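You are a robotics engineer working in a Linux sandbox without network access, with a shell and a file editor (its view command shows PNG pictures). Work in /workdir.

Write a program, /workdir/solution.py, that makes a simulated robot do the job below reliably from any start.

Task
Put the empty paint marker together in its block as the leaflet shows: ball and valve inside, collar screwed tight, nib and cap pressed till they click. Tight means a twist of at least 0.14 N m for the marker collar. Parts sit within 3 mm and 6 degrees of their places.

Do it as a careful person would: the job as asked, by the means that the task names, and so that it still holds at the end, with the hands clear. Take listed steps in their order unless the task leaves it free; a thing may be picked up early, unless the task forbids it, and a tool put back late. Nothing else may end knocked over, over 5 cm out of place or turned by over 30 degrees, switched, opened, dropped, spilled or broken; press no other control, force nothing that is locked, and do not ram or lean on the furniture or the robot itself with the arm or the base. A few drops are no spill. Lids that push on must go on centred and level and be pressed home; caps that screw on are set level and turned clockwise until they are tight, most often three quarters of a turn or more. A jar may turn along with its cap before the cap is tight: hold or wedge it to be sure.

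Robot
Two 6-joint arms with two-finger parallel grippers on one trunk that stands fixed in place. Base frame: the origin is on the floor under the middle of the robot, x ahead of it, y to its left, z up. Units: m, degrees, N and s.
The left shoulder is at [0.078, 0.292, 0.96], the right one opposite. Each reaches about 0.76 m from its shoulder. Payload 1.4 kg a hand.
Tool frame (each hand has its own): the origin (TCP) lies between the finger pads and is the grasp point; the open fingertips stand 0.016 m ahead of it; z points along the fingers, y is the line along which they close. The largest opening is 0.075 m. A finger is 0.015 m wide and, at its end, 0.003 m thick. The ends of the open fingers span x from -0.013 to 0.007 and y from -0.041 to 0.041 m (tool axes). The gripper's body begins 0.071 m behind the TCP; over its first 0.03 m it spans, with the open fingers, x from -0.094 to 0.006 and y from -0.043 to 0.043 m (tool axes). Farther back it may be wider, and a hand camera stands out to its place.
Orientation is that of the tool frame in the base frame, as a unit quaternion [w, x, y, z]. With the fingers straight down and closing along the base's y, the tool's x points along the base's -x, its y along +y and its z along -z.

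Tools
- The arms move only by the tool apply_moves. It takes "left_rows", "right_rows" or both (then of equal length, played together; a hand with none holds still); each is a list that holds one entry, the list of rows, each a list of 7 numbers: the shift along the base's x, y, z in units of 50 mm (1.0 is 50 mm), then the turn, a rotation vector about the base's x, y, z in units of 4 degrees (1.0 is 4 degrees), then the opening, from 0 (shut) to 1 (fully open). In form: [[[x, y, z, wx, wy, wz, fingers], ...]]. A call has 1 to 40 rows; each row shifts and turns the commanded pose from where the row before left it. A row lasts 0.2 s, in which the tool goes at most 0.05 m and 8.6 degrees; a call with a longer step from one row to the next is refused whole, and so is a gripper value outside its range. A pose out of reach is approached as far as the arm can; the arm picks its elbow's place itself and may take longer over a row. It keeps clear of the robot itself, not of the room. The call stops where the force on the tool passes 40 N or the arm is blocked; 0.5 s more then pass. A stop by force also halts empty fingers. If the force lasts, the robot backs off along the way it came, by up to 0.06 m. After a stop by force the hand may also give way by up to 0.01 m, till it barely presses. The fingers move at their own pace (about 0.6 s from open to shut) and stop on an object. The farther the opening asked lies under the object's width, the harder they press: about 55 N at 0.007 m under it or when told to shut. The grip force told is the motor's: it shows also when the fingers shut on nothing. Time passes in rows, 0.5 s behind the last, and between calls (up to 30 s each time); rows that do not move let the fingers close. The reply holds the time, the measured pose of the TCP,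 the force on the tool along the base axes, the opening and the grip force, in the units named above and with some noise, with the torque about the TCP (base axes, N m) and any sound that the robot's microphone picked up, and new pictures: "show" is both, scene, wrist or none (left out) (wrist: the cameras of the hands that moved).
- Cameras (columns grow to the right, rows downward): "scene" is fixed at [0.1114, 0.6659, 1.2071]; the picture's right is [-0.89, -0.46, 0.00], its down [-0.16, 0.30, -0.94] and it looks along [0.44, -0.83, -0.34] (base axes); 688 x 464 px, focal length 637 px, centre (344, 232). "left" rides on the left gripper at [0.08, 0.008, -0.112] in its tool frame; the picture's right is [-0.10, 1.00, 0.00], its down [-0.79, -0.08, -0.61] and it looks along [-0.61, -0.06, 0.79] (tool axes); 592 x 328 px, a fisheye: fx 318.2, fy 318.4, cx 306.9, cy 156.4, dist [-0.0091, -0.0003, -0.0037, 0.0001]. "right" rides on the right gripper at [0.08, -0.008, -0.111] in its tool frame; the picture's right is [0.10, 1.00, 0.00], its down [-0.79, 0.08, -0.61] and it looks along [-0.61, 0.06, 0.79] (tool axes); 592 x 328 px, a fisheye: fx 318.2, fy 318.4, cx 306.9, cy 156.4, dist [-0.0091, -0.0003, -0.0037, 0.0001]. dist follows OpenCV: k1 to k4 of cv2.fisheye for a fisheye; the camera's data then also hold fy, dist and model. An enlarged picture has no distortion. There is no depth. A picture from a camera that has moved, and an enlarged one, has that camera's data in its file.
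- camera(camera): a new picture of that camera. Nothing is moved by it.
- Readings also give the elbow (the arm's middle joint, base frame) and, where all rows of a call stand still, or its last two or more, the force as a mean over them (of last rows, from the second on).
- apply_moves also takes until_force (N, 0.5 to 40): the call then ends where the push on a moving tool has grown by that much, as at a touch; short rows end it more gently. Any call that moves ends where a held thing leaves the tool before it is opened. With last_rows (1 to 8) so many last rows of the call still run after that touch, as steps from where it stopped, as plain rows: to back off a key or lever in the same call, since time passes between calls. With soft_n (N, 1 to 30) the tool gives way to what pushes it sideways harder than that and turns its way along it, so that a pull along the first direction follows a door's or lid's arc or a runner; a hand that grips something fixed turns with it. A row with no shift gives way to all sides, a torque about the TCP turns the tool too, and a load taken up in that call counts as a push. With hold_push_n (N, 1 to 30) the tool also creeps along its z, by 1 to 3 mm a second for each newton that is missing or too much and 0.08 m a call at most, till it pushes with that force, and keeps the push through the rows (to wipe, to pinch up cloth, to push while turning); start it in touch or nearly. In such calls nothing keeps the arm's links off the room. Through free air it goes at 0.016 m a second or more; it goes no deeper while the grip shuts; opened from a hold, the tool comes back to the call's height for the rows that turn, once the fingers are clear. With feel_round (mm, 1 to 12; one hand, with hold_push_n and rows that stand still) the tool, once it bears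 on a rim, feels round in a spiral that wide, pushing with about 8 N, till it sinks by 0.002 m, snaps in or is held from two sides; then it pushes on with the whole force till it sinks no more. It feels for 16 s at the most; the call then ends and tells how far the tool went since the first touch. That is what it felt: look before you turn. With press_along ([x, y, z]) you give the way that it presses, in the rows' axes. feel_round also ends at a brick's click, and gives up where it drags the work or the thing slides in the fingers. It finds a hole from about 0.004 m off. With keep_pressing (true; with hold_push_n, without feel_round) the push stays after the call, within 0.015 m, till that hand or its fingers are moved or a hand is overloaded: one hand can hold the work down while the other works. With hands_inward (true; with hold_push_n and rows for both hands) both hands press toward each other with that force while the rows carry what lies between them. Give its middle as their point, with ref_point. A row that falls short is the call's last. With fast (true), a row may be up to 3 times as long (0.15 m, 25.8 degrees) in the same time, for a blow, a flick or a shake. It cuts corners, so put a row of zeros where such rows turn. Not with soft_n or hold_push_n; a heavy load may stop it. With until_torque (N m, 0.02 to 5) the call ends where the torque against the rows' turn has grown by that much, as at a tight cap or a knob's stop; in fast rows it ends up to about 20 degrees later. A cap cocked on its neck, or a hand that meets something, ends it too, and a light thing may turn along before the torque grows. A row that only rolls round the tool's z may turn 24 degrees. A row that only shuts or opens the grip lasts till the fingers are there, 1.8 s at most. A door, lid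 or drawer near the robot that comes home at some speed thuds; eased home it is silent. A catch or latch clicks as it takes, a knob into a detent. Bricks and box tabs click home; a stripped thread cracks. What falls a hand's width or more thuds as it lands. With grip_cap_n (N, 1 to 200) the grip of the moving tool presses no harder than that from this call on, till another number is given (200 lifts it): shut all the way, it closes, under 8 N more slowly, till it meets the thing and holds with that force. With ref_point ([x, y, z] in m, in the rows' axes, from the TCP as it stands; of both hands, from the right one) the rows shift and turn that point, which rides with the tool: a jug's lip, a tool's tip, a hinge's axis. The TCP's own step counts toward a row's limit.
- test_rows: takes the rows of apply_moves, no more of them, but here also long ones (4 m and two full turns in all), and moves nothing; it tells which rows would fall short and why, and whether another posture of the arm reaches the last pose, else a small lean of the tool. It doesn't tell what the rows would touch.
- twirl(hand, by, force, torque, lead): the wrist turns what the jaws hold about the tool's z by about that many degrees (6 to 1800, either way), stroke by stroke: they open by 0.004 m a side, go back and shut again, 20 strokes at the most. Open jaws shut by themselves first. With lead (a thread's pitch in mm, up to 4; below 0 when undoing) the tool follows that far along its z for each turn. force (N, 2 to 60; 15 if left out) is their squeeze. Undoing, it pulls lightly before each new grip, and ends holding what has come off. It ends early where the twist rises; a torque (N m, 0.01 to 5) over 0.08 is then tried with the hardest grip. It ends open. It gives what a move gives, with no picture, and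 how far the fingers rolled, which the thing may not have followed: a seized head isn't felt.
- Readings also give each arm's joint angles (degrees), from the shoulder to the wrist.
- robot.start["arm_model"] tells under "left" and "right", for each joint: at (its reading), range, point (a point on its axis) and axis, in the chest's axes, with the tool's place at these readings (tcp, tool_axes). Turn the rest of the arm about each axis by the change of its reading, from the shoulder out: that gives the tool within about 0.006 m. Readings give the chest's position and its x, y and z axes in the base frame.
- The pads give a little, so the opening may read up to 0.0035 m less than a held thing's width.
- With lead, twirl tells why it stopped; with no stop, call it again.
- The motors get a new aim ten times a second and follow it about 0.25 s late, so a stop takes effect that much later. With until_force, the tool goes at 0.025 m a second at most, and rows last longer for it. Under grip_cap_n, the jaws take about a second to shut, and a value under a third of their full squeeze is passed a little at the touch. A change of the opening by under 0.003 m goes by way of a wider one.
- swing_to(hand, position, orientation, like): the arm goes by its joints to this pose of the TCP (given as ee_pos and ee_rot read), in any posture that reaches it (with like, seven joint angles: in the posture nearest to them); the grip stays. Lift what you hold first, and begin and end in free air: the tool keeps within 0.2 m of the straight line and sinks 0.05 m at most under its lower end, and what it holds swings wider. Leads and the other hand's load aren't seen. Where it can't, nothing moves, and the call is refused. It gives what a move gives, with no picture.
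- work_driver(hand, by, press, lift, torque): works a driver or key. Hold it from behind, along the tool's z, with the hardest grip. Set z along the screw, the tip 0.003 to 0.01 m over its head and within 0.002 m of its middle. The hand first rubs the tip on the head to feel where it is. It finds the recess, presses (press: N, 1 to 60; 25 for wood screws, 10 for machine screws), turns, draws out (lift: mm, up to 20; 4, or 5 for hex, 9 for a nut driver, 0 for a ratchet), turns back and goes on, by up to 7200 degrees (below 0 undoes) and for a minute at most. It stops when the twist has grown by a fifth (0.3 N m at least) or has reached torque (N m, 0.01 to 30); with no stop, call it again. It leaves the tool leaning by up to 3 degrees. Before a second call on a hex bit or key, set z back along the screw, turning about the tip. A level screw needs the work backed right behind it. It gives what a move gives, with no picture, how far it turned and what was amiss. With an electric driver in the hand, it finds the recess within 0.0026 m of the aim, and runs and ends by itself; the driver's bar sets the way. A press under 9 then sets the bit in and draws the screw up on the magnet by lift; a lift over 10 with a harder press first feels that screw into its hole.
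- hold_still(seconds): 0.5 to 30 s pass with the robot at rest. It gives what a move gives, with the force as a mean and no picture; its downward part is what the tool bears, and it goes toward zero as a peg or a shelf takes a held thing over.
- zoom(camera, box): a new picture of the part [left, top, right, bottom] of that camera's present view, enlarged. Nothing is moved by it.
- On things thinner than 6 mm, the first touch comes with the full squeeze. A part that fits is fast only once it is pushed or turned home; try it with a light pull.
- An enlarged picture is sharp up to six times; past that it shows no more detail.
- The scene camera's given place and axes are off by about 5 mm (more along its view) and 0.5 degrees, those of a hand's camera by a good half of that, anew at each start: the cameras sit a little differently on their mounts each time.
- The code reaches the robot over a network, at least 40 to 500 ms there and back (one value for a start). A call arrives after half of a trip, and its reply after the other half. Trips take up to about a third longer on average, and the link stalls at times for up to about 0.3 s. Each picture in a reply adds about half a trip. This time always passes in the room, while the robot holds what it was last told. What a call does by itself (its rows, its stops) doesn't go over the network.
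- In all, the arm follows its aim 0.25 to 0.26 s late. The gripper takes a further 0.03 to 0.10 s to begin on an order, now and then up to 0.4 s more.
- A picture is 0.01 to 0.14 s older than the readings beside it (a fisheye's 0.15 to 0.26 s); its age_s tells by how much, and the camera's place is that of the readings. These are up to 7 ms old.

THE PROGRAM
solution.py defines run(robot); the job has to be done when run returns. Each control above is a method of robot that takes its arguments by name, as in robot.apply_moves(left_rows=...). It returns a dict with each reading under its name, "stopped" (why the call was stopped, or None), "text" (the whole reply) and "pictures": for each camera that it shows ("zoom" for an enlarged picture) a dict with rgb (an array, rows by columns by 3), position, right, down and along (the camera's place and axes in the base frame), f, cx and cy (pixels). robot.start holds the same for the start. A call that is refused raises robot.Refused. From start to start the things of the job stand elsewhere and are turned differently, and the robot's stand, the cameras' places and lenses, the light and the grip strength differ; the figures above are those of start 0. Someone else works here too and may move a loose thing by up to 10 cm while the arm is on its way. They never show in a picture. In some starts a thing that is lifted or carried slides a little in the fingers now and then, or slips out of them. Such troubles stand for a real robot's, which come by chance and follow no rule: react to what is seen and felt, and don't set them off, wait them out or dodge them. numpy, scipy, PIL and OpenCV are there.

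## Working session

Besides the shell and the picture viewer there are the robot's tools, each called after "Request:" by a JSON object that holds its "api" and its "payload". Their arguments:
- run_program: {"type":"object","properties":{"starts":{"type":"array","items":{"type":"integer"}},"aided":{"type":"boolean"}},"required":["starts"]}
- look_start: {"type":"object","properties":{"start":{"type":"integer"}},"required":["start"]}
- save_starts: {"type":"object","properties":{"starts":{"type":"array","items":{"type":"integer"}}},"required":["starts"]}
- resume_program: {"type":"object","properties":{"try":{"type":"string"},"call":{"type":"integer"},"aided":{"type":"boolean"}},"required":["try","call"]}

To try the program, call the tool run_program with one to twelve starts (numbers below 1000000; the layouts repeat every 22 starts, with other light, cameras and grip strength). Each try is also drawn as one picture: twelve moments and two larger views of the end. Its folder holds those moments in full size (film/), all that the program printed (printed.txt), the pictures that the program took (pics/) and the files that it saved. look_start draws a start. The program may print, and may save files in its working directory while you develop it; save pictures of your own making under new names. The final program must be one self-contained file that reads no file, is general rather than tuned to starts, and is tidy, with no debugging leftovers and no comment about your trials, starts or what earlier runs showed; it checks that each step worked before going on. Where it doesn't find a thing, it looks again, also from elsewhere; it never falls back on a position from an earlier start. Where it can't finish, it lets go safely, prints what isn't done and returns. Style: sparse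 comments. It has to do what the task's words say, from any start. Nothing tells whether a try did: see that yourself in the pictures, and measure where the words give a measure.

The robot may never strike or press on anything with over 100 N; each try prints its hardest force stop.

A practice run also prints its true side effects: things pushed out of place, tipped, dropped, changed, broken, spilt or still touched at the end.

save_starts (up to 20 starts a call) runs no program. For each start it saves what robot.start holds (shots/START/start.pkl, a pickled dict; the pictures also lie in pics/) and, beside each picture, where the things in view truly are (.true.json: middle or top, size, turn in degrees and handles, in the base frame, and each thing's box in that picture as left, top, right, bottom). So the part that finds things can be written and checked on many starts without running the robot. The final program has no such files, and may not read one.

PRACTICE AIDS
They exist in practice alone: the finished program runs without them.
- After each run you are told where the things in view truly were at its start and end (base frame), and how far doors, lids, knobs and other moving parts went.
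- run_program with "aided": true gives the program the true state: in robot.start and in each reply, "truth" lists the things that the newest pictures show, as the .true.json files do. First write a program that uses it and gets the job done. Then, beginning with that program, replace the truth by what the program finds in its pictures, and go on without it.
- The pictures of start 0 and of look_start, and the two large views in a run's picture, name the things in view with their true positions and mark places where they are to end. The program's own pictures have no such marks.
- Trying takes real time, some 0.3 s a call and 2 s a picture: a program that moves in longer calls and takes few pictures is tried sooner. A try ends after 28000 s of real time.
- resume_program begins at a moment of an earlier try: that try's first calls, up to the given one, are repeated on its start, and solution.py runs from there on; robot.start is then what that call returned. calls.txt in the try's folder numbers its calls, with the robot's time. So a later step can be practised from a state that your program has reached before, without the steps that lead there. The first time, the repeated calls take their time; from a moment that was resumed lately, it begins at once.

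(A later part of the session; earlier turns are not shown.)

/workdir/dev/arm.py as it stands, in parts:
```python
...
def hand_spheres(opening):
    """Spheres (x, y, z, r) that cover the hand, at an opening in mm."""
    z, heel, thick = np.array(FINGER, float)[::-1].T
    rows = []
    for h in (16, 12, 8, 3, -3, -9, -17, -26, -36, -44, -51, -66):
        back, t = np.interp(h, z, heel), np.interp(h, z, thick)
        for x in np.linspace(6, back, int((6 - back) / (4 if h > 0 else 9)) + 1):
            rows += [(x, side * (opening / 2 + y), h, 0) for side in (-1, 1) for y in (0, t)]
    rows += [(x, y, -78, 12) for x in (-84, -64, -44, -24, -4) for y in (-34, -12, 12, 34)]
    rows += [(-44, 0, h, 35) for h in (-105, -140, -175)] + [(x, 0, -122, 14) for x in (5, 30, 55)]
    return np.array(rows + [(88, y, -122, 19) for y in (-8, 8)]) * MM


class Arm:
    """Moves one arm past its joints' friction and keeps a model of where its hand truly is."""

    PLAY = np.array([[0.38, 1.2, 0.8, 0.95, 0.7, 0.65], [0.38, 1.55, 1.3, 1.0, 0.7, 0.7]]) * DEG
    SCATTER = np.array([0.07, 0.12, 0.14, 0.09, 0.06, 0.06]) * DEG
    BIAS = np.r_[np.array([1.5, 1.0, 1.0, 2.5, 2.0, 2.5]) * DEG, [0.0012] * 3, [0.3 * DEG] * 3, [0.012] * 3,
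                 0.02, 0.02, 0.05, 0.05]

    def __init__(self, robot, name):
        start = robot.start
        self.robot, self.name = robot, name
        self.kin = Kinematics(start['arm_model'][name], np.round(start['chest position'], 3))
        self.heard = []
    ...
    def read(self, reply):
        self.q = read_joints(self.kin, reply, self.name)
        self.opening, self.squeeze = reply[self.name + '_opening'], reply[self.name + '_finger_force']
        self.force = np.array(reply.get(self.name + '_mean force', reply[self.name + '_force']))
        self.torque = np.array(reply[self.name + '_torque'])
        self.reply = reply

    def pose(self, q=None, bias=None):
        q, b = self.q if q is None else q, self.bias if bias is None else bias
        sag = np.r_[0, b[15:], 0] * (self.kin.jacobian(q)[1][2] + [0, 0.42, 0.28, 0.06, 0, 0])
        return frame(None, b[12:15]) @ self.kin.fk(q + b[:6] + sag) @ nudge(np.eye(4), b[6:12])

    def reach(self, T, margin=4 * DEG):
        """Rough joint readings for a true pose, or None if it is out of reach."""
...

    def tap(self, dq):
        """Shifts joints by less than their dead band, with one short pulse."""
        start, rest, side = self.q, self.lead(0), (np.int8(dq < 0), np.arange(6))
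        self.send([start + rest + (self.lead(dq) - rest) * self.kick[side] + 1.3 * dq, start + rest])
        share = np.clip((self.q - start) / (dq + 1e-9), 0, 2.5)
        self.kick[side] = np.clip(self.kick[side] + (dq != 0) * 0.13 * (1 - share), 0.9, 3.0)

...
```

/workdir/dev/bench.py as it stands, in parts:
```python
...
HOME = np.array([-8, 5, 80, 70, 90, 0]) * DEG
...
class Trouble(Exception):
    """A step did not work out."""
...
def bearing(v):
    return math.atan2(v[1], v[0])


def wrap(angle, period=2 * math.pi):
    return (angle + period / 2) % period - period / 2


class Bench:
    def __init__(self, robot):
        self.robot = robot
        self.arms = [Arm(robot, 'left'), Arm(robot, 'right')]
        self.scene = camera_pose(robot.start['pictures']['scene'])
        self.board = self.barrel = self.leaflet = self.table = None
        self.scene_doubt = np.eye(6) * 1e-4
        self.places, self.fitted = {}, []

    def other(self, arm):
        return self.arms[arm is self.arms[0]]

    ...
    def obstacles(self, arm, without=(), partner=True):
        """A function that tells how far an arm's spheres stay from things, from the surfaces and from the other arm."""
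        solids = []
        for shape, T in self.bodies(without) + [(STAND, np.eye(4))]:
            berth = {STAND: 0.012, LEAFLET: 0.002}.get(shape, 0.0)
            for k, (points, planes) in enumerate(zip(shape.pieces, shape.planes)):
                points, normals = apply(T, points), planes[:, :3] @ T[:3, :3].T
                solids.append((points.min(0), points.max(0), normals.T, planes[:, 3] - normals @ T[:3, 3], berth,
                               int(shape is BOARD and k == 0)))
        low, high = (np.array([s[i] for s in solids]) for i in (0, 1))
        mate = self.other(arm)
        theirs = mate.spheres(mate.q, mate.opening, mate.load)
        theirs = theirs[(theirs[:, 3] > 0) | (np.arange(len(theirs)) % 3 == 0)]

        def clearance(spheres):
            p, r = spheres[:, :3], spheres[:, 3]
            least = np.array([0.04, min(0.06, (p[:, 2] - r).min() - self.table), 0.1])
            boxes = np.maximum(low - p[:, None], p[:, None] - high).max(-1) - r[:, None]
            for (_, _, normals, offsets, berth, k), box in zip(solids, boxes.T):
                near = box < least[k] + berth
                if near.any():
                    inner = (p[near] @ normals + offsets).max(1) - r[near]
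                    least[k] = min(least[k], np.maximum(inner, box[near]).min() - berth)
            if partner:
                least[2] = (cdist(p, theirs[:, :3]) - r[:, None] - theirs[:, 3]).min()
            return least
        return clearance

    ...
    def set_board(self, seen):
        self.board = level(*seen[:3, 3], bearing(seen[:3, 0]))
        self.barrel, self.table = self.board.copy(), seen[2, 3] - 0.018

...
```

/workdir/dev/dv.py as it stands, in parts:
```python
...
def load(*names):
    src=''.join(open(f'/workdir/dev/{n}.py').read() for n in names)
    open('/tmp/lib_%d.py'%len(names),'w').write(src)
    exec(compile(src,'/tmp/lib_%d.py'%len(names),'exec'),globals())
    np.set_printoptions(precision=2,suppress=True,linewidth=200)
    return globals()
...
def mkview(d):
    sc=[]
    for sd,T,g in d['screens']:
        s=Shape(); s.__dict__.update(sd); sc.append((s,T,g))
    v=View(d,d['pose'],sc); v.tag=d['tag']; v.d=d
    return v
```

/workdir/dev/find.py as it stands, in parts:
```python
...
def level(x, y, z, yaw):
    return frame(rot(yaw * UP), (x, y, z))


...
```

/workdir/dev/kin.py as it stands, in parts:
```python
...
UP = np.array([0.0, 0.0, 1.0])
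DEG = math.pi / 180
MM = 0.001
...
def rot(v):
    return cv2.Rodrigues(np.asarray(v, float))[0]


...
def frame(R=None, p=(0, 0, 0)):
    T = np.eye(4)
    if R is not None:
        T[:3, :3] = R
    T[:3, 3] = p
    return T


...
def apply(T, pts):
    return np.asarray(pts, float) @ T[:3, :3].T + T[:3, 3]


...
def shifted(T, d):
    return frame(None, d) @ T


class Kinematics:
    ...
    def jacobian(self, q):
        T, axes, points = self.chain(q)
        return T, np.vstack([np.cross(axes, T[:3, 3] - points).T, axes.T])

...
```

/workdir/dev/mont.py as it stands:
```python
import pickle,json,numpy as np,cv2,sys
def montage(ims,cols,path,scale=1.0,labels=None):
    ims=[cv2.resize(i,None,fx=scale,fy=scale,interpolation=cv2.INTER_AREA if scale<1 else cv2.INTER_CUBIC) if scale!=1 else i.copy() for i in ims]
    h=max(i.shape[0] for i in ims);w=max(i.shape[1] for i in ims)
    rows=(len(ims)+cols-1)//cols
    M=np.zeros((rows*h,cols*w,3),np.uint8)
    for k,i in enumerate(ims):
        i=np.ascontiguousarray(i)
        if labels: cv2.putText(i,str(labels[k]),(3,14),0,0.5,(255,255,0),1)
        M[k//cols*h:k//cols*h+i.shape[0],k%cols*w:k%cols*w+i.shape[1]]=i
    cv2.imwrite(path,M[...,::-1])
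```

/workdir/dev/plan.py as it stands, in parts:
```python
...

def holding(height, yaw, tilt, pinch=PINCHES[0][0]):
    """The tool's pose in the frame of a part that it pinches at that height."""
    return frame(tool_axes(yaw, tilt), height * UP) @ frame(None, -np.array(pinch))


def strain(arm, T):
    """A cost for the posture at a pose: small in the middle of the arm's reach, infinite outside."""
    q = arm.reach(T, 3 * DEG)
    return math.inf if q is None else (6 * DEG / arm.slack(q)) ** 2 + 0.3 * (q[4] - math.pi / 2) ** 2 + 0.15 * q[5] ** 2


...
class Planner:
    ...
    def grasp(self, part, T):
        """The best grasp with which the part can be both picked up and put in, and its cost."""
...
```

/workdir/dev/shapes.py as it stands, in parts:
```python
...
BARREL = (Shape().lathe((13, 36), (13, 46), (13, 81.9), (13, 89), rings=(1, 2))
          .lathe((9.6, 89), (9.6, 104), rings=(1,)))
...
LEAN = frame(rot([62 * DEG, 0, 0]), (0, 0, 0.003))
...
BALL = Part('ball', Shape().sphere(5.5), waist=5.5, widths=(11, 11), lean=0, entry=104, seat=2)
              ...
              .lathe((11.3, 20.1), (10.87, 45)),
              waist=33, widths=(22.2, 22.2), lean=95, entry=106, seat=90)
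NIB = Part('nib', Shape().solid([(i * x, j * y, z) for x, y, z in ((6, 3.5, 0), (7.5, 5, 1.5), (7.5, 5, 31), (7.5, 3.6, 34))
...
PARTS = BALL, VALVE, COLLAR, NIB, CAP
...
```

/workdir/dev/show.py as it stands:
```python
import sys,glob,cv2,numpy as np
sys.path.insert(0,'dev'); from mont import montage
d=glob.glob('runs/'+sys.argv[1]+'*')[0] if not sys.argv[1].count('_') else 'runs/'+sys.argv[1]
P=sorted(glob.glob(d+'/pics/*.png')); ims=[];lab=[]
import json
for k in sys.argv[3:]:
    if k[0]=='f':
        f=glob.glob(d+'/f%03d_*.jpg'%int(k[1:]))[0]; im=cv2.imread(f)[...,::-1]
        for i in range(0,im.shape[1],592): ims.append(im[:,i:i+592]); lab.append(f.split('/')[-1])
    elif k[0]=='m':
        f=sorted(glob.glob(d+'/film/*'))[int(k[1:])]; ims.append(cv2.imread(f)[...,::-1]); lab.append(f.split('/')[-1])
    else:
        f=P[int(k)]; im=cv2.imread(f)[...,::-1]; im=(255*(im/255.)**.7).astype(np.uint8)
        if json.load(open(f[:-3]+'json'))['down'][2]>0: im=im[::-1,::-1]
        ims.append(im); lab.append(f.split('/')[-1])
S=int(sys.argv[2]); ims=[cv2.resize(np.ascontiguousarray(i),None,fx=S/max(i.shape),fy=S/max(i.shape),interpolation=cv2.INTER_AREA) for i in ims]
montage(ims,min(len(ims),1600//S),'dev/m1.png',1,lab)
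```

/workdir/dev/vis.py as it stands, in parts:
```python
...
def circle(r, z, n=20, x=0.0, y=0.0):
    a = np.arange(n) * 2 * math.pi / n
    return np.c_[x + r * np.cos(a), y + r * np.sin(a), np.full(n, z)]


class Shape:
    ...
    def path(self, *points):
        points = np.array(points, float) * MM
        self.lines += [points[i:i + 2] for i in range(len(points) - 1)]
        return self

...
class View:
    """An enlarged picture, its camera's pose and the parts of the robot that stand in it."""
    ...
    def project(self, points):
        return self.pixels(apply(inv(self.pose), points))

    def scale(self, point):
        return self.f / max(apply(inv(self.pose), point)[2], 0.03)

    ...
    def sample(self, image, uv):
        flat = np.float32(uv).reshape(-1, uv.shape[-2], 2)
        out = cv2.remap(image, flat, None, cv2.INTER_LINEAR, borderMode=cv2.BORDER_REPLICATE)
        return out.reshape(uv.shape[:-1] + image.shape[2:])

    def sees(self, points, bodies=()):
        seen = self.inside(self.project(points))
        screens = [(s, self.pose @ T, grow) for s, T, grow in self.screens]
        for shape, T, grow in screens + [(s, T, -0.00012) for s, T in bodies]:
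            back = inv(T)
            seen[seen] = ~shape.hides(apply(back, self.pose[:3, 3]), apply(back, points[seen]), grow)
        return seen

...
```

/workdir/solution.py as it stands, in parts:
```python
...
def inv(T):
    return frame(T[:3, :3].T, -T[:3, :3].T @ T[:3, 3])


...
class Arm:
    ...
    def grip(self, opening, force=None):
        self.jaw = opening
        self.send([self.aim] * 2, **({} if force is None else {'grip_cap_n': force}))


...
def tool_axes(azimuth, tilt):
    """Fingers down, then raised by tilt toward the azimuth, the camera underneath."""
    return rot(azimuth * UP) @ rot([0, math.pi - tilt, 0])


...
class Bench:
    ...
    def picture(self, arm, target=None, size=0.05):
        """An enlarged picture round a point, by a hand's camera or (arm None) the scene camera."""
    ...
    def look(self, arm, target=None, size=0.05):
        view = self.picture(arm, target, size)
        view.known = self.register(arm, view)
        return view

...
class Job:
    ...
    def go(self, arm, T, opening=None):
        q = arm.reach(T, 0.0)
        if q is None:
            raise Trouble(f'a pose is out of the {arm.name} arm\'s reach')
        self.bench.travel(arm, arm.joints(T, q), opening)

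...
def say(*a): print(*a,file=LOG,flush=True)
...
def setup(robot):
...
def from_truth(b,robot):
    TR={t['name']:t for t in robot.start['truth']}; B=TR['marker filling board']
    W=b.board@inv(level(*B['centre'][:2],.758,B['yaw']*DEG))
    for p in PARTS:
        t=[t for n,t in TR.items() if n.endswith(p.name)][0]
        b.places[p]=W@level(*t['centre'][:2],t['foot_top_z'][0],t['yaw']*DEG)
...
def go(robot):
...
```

```bash
cd /workdir && rm dev/m1.png; ls runs/014_start0/film; python dev/show.py 014 530 -4 -3 -2 -1 m9 m10
python - <<'EOF'
import pickle,numpy as np
np.set_printoptions(precision=2,suppress=True,linewidth=200)
S=pickle.load(open('/workdir/runs/014_start0/sent.pkl','rb'))[114:142]
D=np.array([a-q for n,q,a,f,t,J in S]);T=np.array([-J.T@np.r_[f,t] for n,q,a,f,t,J in S])
for j in range(6):
    p=np.polyfit(D[:,j],T[:,j],1); print(j,p,(np.polyval(p,D[:,j])-T[:,j]).std(),D[:,j].std()*57,T[:,j].std())
print(np.c_[D*57.3,T][:12]); print(S[2][1]*57.3)
EOF
```

```text
00_0s.png
01_23s.png
02_46s.png
03_74s.png
04_92s.png
05_111s.png
06_135s.png
07_161s.png
08_192s.png
09_227s.png
10_277s.png
11_322s.png
0 [78.59  0.25] 0.34835577860866535 0.485573046988884 0.7546708436832262
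1 [83.48 -0.33] 1.252747069432935 1.9662665969349444 3.1403805366596447
2 [62.32  0.01] 1.0947365458558842 1.7494753690193465 2.203788198306478
3 [18.99 -0.48] 0.5875807890292616 1.5994977396189036 0.793291035370306
4 [8.66 0.09] 0.10589569001536507 1.8521782470106298 0.3007660179275294
5 [ 8.15 -0.01] 0.06641670940273953 0.666021371155595 0.11614622905896053
[[-0.29  1.58 -0.75  0.42 -0.95 -0.91 -0.5  -0.15 -1.15 -1.18  0.18 -0.18]
 [-0.34  1.6  -0.94  0.7  -1.04 -1.18 -0.33 -0.12 -1.15 -1.14  0.12 -0.15]
 [-0.69  1.7  -0.96  0.84 -2.34 -3.08 -0.29 -0.76 -1.68 -1.56 -0.21 -0.57]
 [-0.05  0.05  0.05 -0.07 -0.02 -0.08  0.6  -0.02 -0.05 -0.07 -0.18 -0.1 ]
 [ 0.05  1.34  0.65  0.14 -1.24  0.36  0.32  0.52  0.38  0.16 -0.13  0.09]
 [-0.67  5.    3.05  2.63  3.28 -0.67 -0.36  5.55  3.16  0.42  0.45 -0.13]
 [ 0.36  5.63  3.14  2.23  0.04 -0.18  0.72  7.5   4.38  0.69  0.12 -0.02]
 [-0.4   4.25  2.55  4.66  1.99 -0.62  0.1   7.05  4.84  1.35  0.41 -0.09]
 [ 0.92  5.13  2.75  4.99 -0.87 -0.04  1.78  7.57  5.21  1.42 -0.06 -0.02]
 [-0.89  6.36  4.73  5.49  4.7  -1.06 -1.06  8.47  4.6   0.54  0.89 -0.18]
 [ 0.01  1.51  1.34  0.45  0.95 -1.02 -0.37  3.17  1.39 -0.21  0.23 -0.18]
 [ 0.04  5.75  4.39  4.41  2.59 -0.95 -0.26  6.45  3.58  0.44  0.5  -0.16]]
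[ 23.83  49.43  56.32  43.8   71.42 -26.61]
```

View /workdir/dev/m1.png

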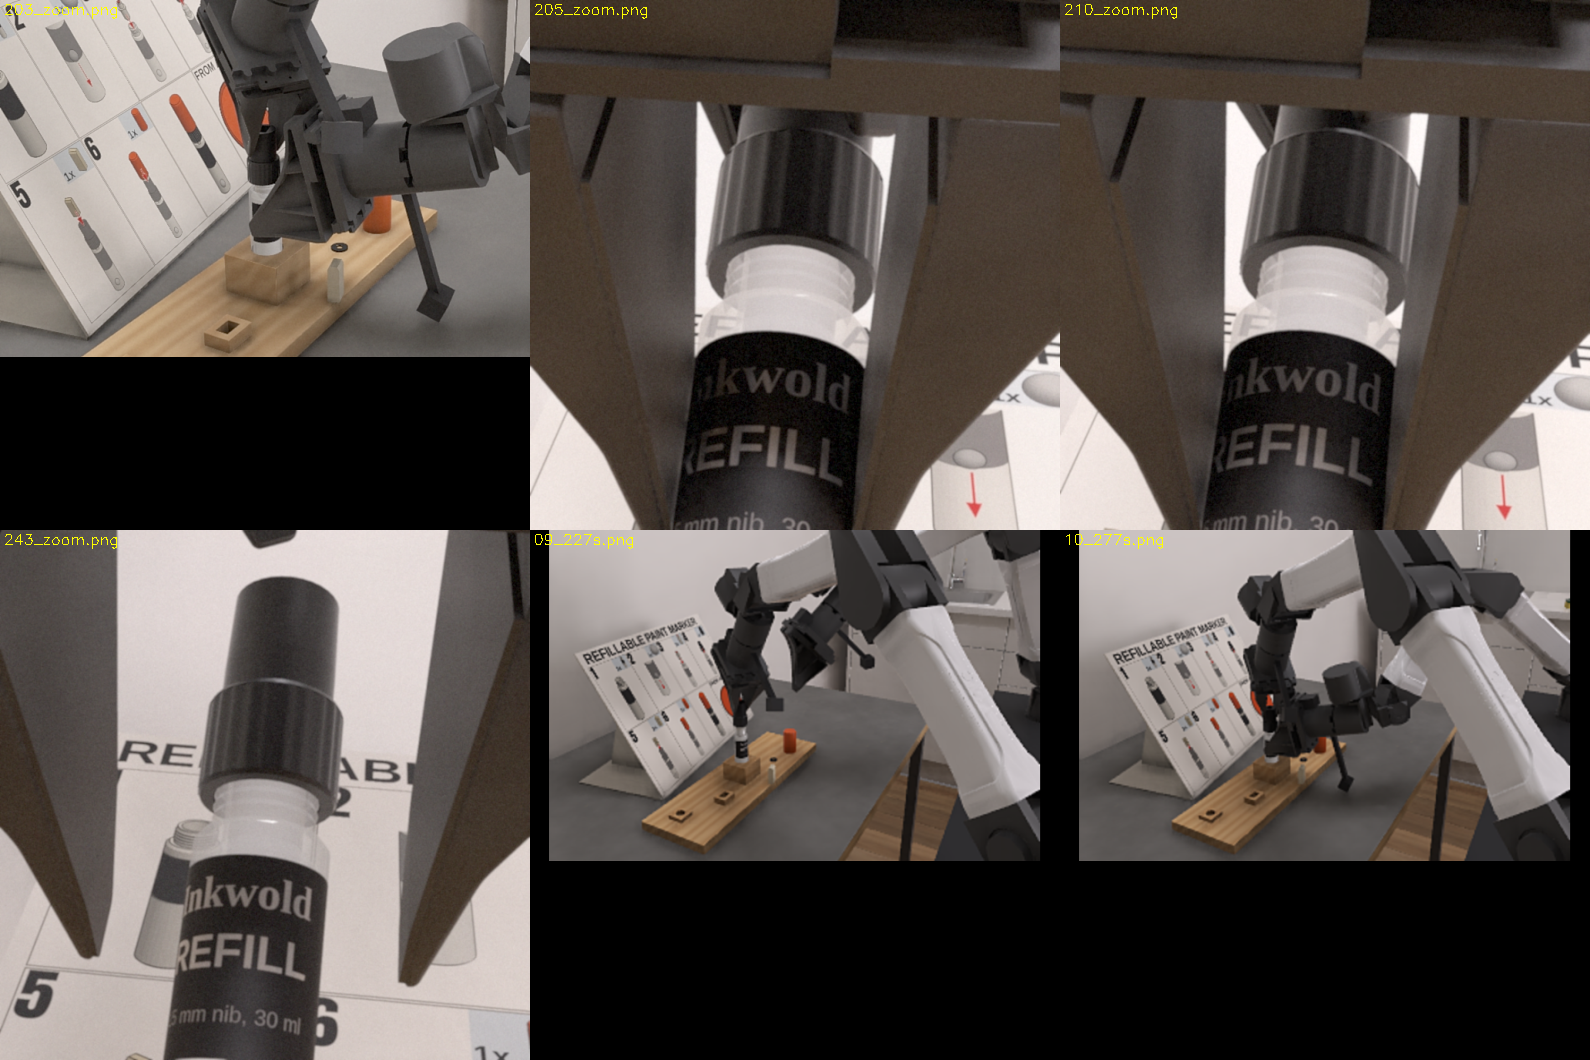

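```bash
cd /workdir && cat > dev/b6.py <<'EOF'
import sys;sys.path.insert(0,'dev')
import dv;globals().update(dv.load('kin','vis','shapes','find'))
best=[]
for st in (0,17,9):
    L=pickle.load(open(f'runs/008_start{st}/log.pkl','rb'))
    for i,d in enumerate(L['views']):
        if st==9 and i>22: continue
        v=mkview(d); P=apply(L['leaflet'],[(x,y,0) for x in (.02,.05,.08) for y in (.02,.07,.12)])
        if v.sees(P,[(BARREL,L['board'])]).mean()>.85: best.append((cv2.contourArea(cv2.convexHull(np.float32(v.project(P)))),st,i,v,L['leaflet']))
best.sort(key=lambda b:-b[0]); ims=[]
for a,st,i,v,T in best[:2]:
    print(a,st,i)
    g=np.stack(np.meshgrid(np.arange(-.1,.1,.00025),np.arange(.14,0,-.00025),[0.]),-1)[:,:,0]
    ims.append(v.sample(v.rgb,v.project(apply(T,g))))
montage(ims,2,'dev/m1.png')
EOF
rm dev/m1.png; python dev/b6.py; ls runs/00[3-6]*/pics | head -60
```

```text
13284.241658913706 17 1
13227.200786918635 0 8
runs/003_start5/pics:
000_left.json
000_left.png
000_right.json
000_right.png
000_scene.json
000_scene.png
001_zoom.json
001_zoom.png
002_zoom.json
002_zoom.png
003_zoom.json
003_zoom.png
004_zoom.json
004_zoom.png
005_zoom.json
005_zoom.png
006_zoom.json
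006_zoom.png
007_zoom.json
007_zoom.png
008_zoom.json
008_zoom.png
009_zoom.json
009_zoom.png
010_zoom.json
010_zoom.png
011_zoom.json
011_zoom.png
012_zoom.json
012_zoom.png
013_zoom.json
013_zoom.png

runs/004_start0/pics:
000_left.json
000_left.png
000_right.json
000_right.png
000_scene.json
000_scene.png
048_left.json
048_left.png
049_zoom.json
049_zoom.png
052_zoom.json
052_zoom.png
053_zoom.json
053_zoom.png

runs/005_start0/pics:
000_left.json
000_left.png
000_right.json
000_right.png
000_scene.json
000_scene.png

runs/006_start0/pics:
000_left.json
```

View /workdir/dev/m1.png

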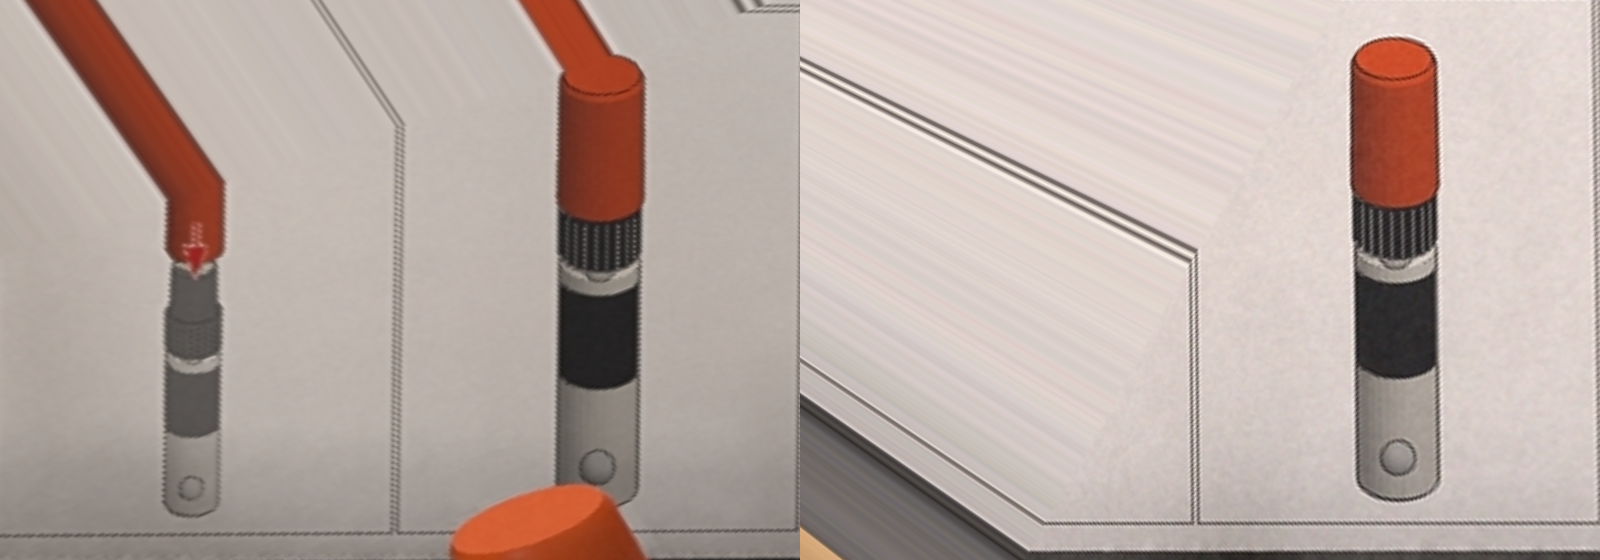

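```bash
cd /workdir
python - <<'EOF'
s=open('dev/arm.py').read()
s=s.replace("""    rows += [(-44, 0, h, 35)""","""    rows += [(x, y, -62, 7) for x in range(-90, 1, 15) for y in (-36, 36)]
    rows += [(-44, 0, h, 35)""")
s=s.replace("    SCATTER =","    STIFFNESS = np.array([80.0, 80.0, 80.0, 10.0, 10.0, 10.0])\n    SCATTER =")
s=s.replace("""    def tap(""","""    def effort(self, wrench, point):
        \"\"\"The offsets of the joints' aims that put a force and torque on a point.\"\"\"
        J = self.kin.jacobian(self.q + self.bias[:6])[1]
        lever = point - self.pose()[:3, 3]
        return J.T @ np.r_[wrench[:3], wrench[3:] + np.cross(lever, wrench[:3])] / self.STIFFNESS

    def tap(""")
open('dev/arm.py','w').write(s)
s=open('dev/shapes.py').read(); s=s.replace("entry=106, seat=90)","entry=106, seat=91.5)"); open('dev/shapes.py','w').write(s)
s=open('dev/plan.py').read()
s+='''
    def postures(self, arm, poses, opening):
        """For each pose (cost, the arm's spheres), or None where it is out of reach or too near to something."""
        room = self.bench.obstacles(arm, [BARREL, *self.bench.fitted], False)
        for T in poses:
            cost = strain(arm, T)
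            spheres = arm.spheres(arm.reach(T, 0), opening) if cost < 3 else None
            yield (cost, spheres) if cost < 3 and room(spheres).min() > 0.008 else None

    def twist(self):
        """Who holds the barrel and how, and who turns the collar: at which tilt, from which yaw to which."""
        barrel, yaws, options = self.bench.barrel, np.arange(-130, 131, 10) * DEG, []
        for turner in self.bench.arms:
            holder = self.bench.other(turner)
            ahead = bearing(barrel[:3, 3] - turner.kin.point[0]) - bearing(barrel[:3, 0])
            turns = {tilt: list(self.postures(turner, [barrel @ holding(TURN_AT, ahead + y, tilt) for y in yaws], 0.036))
                     for tilt in np.array([0, 12, 24, 36, 50]) * DEG}
            grips = [barrel @ holding((height + 12 * (tilt < 0)) * MM, yaw * DEG, tilt * DEG, (0, 0, 0.0105))
                     for height in (50, 64) for yaw in range(0, 360, 15) for tilt in (-70, -60, -50, 62, 70, 77)]
            fronts = self.postures(holder, grips, 0.042)
            backs = self.postures(holder, [shifted(T, -0.045 * T[:3, 2]) for T in grips], 0.042)
            for T, front, back in zip(grips, fronts, backs):
                for tilt, stances in turns.items() if front and back else ():
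                    run = []
                    for yaw, stance in zip(ahead + yaws, stances):
                        run = run[-13:] + [stance[0]] if stance and spacing(stance[1], front[1]) > 0.014 else []
                        if len(run) > 2:
                            cost = 20 / (len(run) - 1) + np.mean(run) + 0.5 * front[0] + tilt
                            options.append((cost, holder, T, turner, tilt, yaw, yaw - (len(run) - 1) * 10 * DEG))
        if not options:
            raise Trouble('found no way to hold the barrel while the collar is turned')
        return min(options, key=lambda o: o[0])[1:]
'''
s=s.replace("\n\ndef holding(","TURN_AT = 0.13\n\n\ndef holding(",1)
open('dev/plan.py','w').write(s)
s=open('dev/bench.py').read()
s=s.replace("""        theirs = theirs[(theirs[:, 3] > 0) | (np.arange(len(theirs)) % 3 == 0)]
""","")
s=s.replace("least[2] = (cdist(p, theirs[:, :3]) - r[:, None] - theirs[:, 3]).min()","least[2] = spacing(spheres, theirs)")
s=s.replace("class Bench:",'''def spacing(a, b):
    """The least distance between two sets of spheres, told up to 0.04 m."""
    for _ in range(2):
        low, high = (b[:, :3] - b[:, 3:]).min(0), (b[:, :3] + b[:, 3:]).max(0)
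        a, b = b, a[np.maximum(low - a[:, :3], a[:, :3] - high).max(1) - a[:, 3] < 0.04]
        if not len(b):
            return 0.04
    return min(0.04, (cdist(a[:, :3], b[:, :3]) - a[:, 3:] - b[:, 3]).min())


class Bench:''')
open('dev/bench.py','w').write(s)
EOF
cat > dev/t1.py <<'EOF'
import sys;sys.path.insert(0,'dev')
import dv;globals().update(dv.load('kin','vis','shapes','find','arm','bench','plan'))
dv.trace=lambda *a:0
class R: pass
def layout(s,flip=1):
    r=R(); r.start=pickle.load(open(f'shots/{s}/start.pkl','rb')); TR={}
    for k in (s,s+22):
      for f in glob.glob(f'/workdir/shots/{k}/pics/*.true.json'):
        for t in json.load(open(f))['things']: TR[t['name'].split()[-1]]=t
    b=Bench(r); B=TR['barrel']; b.set_board(level(*B['centre'][:2],.758,B['yaw']*DEG))
    if 'leaflet' in TR: t=TR['leaflet']; b.leaflet=level(*t['centre'][:2],.74,t['yaw']*DEG)@frame(None,(0,-.0965,0))@LEAN
    for p in PARTS:
        if p.name not in TR: continue
        t=TR[p.name]
        if t['tilt']<20 or p is BALL: b.places[p]=level(*t['centre'][:2],t['foot_top_z'][0] if p is not BALL else .758,t['yaw']*DEG)
        else: b.places[p]=frame(rot((t['yaw']+90*flip)*DEG*UP)@rot([0,p.lean,0])@rot(UP*(t['centre'][2]<.746)*math.pi/2),t['centre'])@frame(None,-p.middle)
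    for a in b.arms: a.q=HOME
    return b
if __name__=='__main__':
  for s in range(int(sys.argv[1]),22,2):
    b=layout(s); P=Planner(b); out=[]
    for p in PARTS:
        if p in b.places:
          for flip in ((1,-1) if b.places[p][2,2]<.5 else (1,)):
            t=time.time(); c,g=P.grasp(p,layout(s,flip).places[p]); out.append(f"{p.name}{'L' if b.places[p][2,2]<.5 else ''} {c:.1f}"+(f" {g.arm.name[0]}{math.atan2(-g.hold[2,0],-g.hold[2,2])/DEG:.0f}" if g else '')+f" {time.time()-t:.0f}s")
    for p in PARTS[:3]: b.places.pop(p,None)
    t=time.time(); h,T,w,tilt,y0,y1=P.twist()
    print(s,' | '.join(out),'|| hold',h.name,round(math.atan2(-T[2,0],-T[2,2])/DEG),round(bearing(T[:3,2])/DEG),'turn',round(tilt/DEG),round(wrap(y0+bearing(b.barrel[:3,0]))/DEG),round((y0-y1)/DEG),f'{time.time()-t:.0f}s')
EOF
export OMP_NUM_THREADS=1 OPENBLAS_NUM_THREADS=1; python dev/t1.py 0 > /tmp/o1 2>&1 & python dev/t1.py 1 >/tmp/o2 2>&1; wait; cat /tmp/o1 /tmp/o2
```

```text
(no output)
```

```bash
cd /workdir && sed -i "s/^if __name__=='__main__':/if sys.argv[0].endswith('t1.py'):/" dev/t1.py; export OMP_NUM_THREADS=1 OPENBLAS_NUM_THREADS=1; python dev/t1.py 0 > /tmp/o1 2>&1 & python dev/t1.py 1 >/tmp/o2 2>&1; wait; cat /tmp/o1 /tmp/o2
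```

```text
0 ball 2.7 l35 7s | valve 1.4 l35 1s | collar 1.1 l35 1s | nib 1.8 l35 0s | cap 1.7 l40 1s || hold left -60 -90 turn 50 84 50 1s
Traceback (most recent call last):
  File "/workdir/dev/t1.py", line 27, in <module>
    t=time.time(); h,T,w,tilt,y0,y1=P.twist()
                                    ~~~~~~~^^
  File "/tmp/lib_7.py", line 1114, in twist
    raise Trouble('found no way to hold the barrel while the collar is turned')
dv.Trouble: found no way to hold the barrel while the collar is turned
1 ball 2.6 r35 6s | valve 2.1 r45 4s | collar 1.1 r40 1s | nib 2.6 l45 0s | cap 1.7 l40 1s || hold right -60 105 turn 50 0 100 2s
3 ball 2.6 r35 9s | valve 2.0 l45 8s | collar 1.1 r35 1s | nibL 5.8 r60 1s | nibL inf 0s | cap 2.8 l50 5s || hold right -60 105 turn 50 -1 110 2s
5 ball 2.0 r10 6s | valve 1.0 l35 1s | collarL inf 8s | collarL inf 2s | nibL inf 0s | nibL inf 0s | capL inf 0s | capL inf 1s || hold left -60 -120 turn 50 111 100 2s
Traceback (most recent call last):
  File "/workdir/dev/t1.py", line 21, in <module>
    b=layout(s); P=Planner(b); out=[]
  File "/workdir/dev/t1.py", line 10, in layout
    b=Bench(r); B=TR['barrel']; b.set_board(level(*B['centre'][:2],.758,B['yaw']*DEG))
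                  ~~^^^^^^^^^^
KeyError: 'barrel'
```

```bash
cd /workdir && cat > dev/t2.py <<'EOF'
exec(open('dev/t1.py').read())
def S(T,o): h=hand_spheres(o); return np.c_[apply(T,h[:,:3]),h[:,3]]
for ht,hh in ((62,50),(70,50),(77,50),(77,64),(85,64),(-50,62),(-60,62),(-70,62),(-70,76),(-50,48),(-60,48)):
    H=S(holding(hh*MM,0,ht*DEG,(0,0,.0105)),26); print('holder',ht,hh,'lowest',((H[:,2]-H[:,3]).min()*1000).round())
    for wt in (0,24,40,60):
        print('   ',wt,[round(spacing(S(holding(.13,(y+180*(ht<0))*DEG,wt*DEG),34),H)*1000) for y in range(0,181,20)])
EOF
python dev/t2.py
```

```text
holder 62 50 lowest 16.0
    0 [5, 2, 1, -3, -2, -8, -10, -10, -10, -8]
    24 [-14, -1, -8, -3, -6, -2, -5, -4, -2, 4]
    40 [-42, -10, -10, -4, -6, -3, 0, 1, 2, 4]
    60 [-33, -14, -17, -9, -6, -2, 0, 1, 3, 7]
holder 70 50 lowest -6.0
    0 [19, 13, 5, 6, 5, 0, 0, -4, -6, -2]
    24 [7, 5, 3, 5, 3, 3, 3, 4, 5, 8]
    40 [-32, -4, -3, -4, 1, 2, 5, 2, 9, 15]
    60 [-34, -5, -3, -9, -5, 3, 5, 7, 12, 18]
holder 77 50 lowest -25.0
    0 [27, 22, 17, 11, 11, 7, 5, 3, 4, 5]
    24 [18, 13, 4, 11, 5, 11, 12, 11, 12, 18]
    40 [-10, 9, 4, 5, 5, 10, 16, 15, 20, 26]
    60 [-32, -5, -5, -4, 0, 11, 17, 17, 22, 28]
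holder 77 64 lowest -11.0
    0 [20, 14, 10, 6, 6, 3, 1, -2, -2, 0]
    24 [12, 10, 5, 6, 4, 6, 8, 6, 9, 14]
    40 [-21, 2, 1, 1, -2, 6, 10, 12, 15, 20]
    60 [-41, -16, -16, -13, -3, 8, 10, 11, 16, 21]
holder 85 64 lowest -31.0
    0 [27, 22, 18, 18, 18, 14, 9, 7, 2, 7]
    24 [28, 20, 12, 15, 15, 17, 18, 19, 22, 27]
    40 [0, 10, 9, 2, 8, 18, 18, 20, 23, 28]
    60 [-40, -7, -5, -8, 6, 18, 17, 19, 23, 28]
holder -50 62 lowest 27.0
    0 [15, 14, 2, -9, -18, -19, -25, -25, -26, -26]
    24 [-17, -17, -27, -27, -21, -18, -20, -20, -13, -10]
    40 [-22, -22, -22, -22, -18, -13, -13, -11, -3, 3]
    60 [-37, -21, -22, -22, -13, -5, 6, 18, 29, 34]
holder -60 62 lowest 9.0
    0 [21, 22, 25, 14, 9, 6, -5, -21, -19, -16]
    24 [2, 2, -5, -5, 6, 8, 0, -8, -3, 4]
    40 [-12, -19, -21, -6, 6, 12, 11, 12, 23, 30]
    60 [-32, -26, -20, -4, 9, 19, 30, 38, 40, 40]
holder -70 62 lowest -8.0
    0 [33, 35, 40, 37, 34, 31, 18, -5, -17, -10]
    24 [6, 13, 22, 22, 30, 34, 26, 19, 22, 28]
    40 [-7, 3, 2, 14, 31, 38, 39, 40, 40, 40]
    60 [-14, -12, -6, 14, 32, 40, 40, 40, 40, 40]
holder -70 76 lowest 6.0
    0 [19, 22, 33, 33, 32, 28, 16, -7, -20, -14]
    24 [-7, 3, 18, 19, 28, 31, 21, 9, 11, 18]
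    40 [-16, -3, 1, 13, 29, 31, 31, 32, 34, 36]
    60 [-25, -18, -4, 13, 31, 33, 31, 32, 34, 36]
holder -50 48 lowest 13.0
    0 [21, 15, 3, -9, -16, -19, -25, -25, -14, -14]
    24 [-14, -14, -20, -20, -19, -16, -16, -14, -10, -8]
    40 [-22, -22, -19, -19, -16, -11, -11, -4, 6, 10]
    60 [-36, -17, -15, -16, -12, -4, 8, 20, 30, 35]
holder -60 48 lowest -5.0
    0 [35, 36, 25, 14, 11, 8, -3, -17, -18, -10]
    24 [13, 7, -1, -1, 8, 11, 5, 3, 6, 11]
    40 [-11, -17, -19, -4, 8, 15, 16, 21, 30, 36]
    60 [-23, -27, -23, -4, 11, 22, 31, 40, 40, 40]
```

```bash
cd /workdir && cat > dev/e7.py <<'EOF'
def run(robot):
    b=setup(robot); from_truth(b,robot); J=Job(robot,b); out=[]; c=b.board[:3,3]
    def keep(tag,v,a): out.append(dict(tag=tag,rgb=v.rgb,f=v.f,cx=v.centre[0]+.5,cy=v.centre[1]+.5,pose=inv(a.pose())@v.pose,o=a.opening,q=a.q,sph=np.c_[apply(inv(a.pose()),a.spheres(a.q,a.opening)[:,:3]),a.spheres(a.q,a.opening)[:,3]]))
    a,w=b.arms
    eye=b.scene[:3,3]; X=np.array([.42,.12,.99]); az=bearing(X-eye)
    for R in [tool_axes(az+90*DEG,90*DEG)@rot(r*DEG*UP) for r in (-110,-65,-20,25,70,110)]+[tool_axes(az+r*DEG,0) for r in (0,90,140)]+[tool_axes(az+135*DEG,100*DEG)]:
        T=frame(R,X-R@[-.044,0,-.07])
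        if a.reach(T) is None: say('skip'); continue
        J.go(a,T,0.026); b.look(a); keep('s',b.picture(None,X,0.13),a)
    a.grip(.075); keep('s',b.picture(None,X,0.13),a)
    pickle.dump(out,open('log.pkl','wb'))
EOF
cat dev/{kin,vis,shapes,find,arm,bench,plan,job,dbg,e7}.py > solution.py
```

```text
(no output)
```

Request:
{"api": "run_program", "payload": {"starts": [0], "aided": true}}

```text
start 0: the program ran to its end; ended at 118 s after 65 calls; force stops 0; side effects: none; picture: runs/015_start0/film.png
truly, at the start (base frame, m): mixing ball middle [0.538, 0.167, 0.763], turned -108.0 degrees; marker valve middle [0.582, 0.169, 0.775], turned 52.0 degrees; marker collar middle [0.481, 0.163, 0.762], turned 114.0 degrees; felt nib middle [0.498, 0.032, 0.775], turned -74.0 degrees; jumbo marker cap middle [0.53, -0.098, 0.782], turned -72.0 degrees; empty marker barrel middle [0.56, 0.04, 0.81], turned -90.0 degrees; marker filling board middle [0.56, 0.04, 0.767], turned -90.0 degrees
truly, at the end (base frame, m): mixing ball middle [0.538, 0.167, 0.763], turned -108.0 degrees; marker valve middle [0.582, 0.169, 0.775], turned 52.0 degrees; marker collar middle [0.481, 0.163, 0.762], turned 114.0 degrees; felt nib middle [0.498, 0.032, 0.775], turned -74.0 degrees; jumbo marker cap middle [0.573, -0.126, 0.782], turned -71.0 degrees; empty marker barrel middle [0.56, 0.04, 0.81], turned -90.0 degrees; marker filling board middle [0.56, 0.04, 0.767], turned -90.0 degrees; paint marker leaflet middle [0.784, -0.032, 0.873], turned -80.0 degrees
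```

```bash
cd /workdir && cat > dev/b7.py <<'EOF'
import sys;sys.path.insert(0,'dev')
import dv;globals().update(dv.load('kin','vis','shapes','find','arm'))
ims=[]
for d in pickle.load(open('runs/015_start0/log.pkl','rb')):
    v=View(d,d['pose']); im=(255*(v.rgb/255.)**.55).astype(np.uint8); print(d['pose'][:3,3])
    S=np.vstack([d['sph'][8:10],hand_spheres(round(d['o']*1000))])
    for s in S:
        u=tuple(np.round(v.project(s[:3])).astype(int)); r=int(s[3]*v.scale(s[:3]))
        if r==0 or len(sys.argv)>1 or r>25: cv2.circle(im,u,r,(0,255,0),1)
    ims.append(im[:,80:610])
montage(ims[:9],3,'dev/m1.png')
EOF
rm dev/m1.png; python dev/b7.py
```

```text
[-0.56 -0.42 -0.07]
[-0.7   0.06 -0.07]
[-0.47  0.51 -0.07]
[ 0.02  0.66 -0.07]
[ 0.47  0.42 -0.07]
[ 0.61 -0.   -0.08]
[ 0.58  0.   -0.3 ]
[-0.04  0.63 -0.3 ]
[-0.52  0.4  -0.29]
[-0.52  0.4  -0.29]
```

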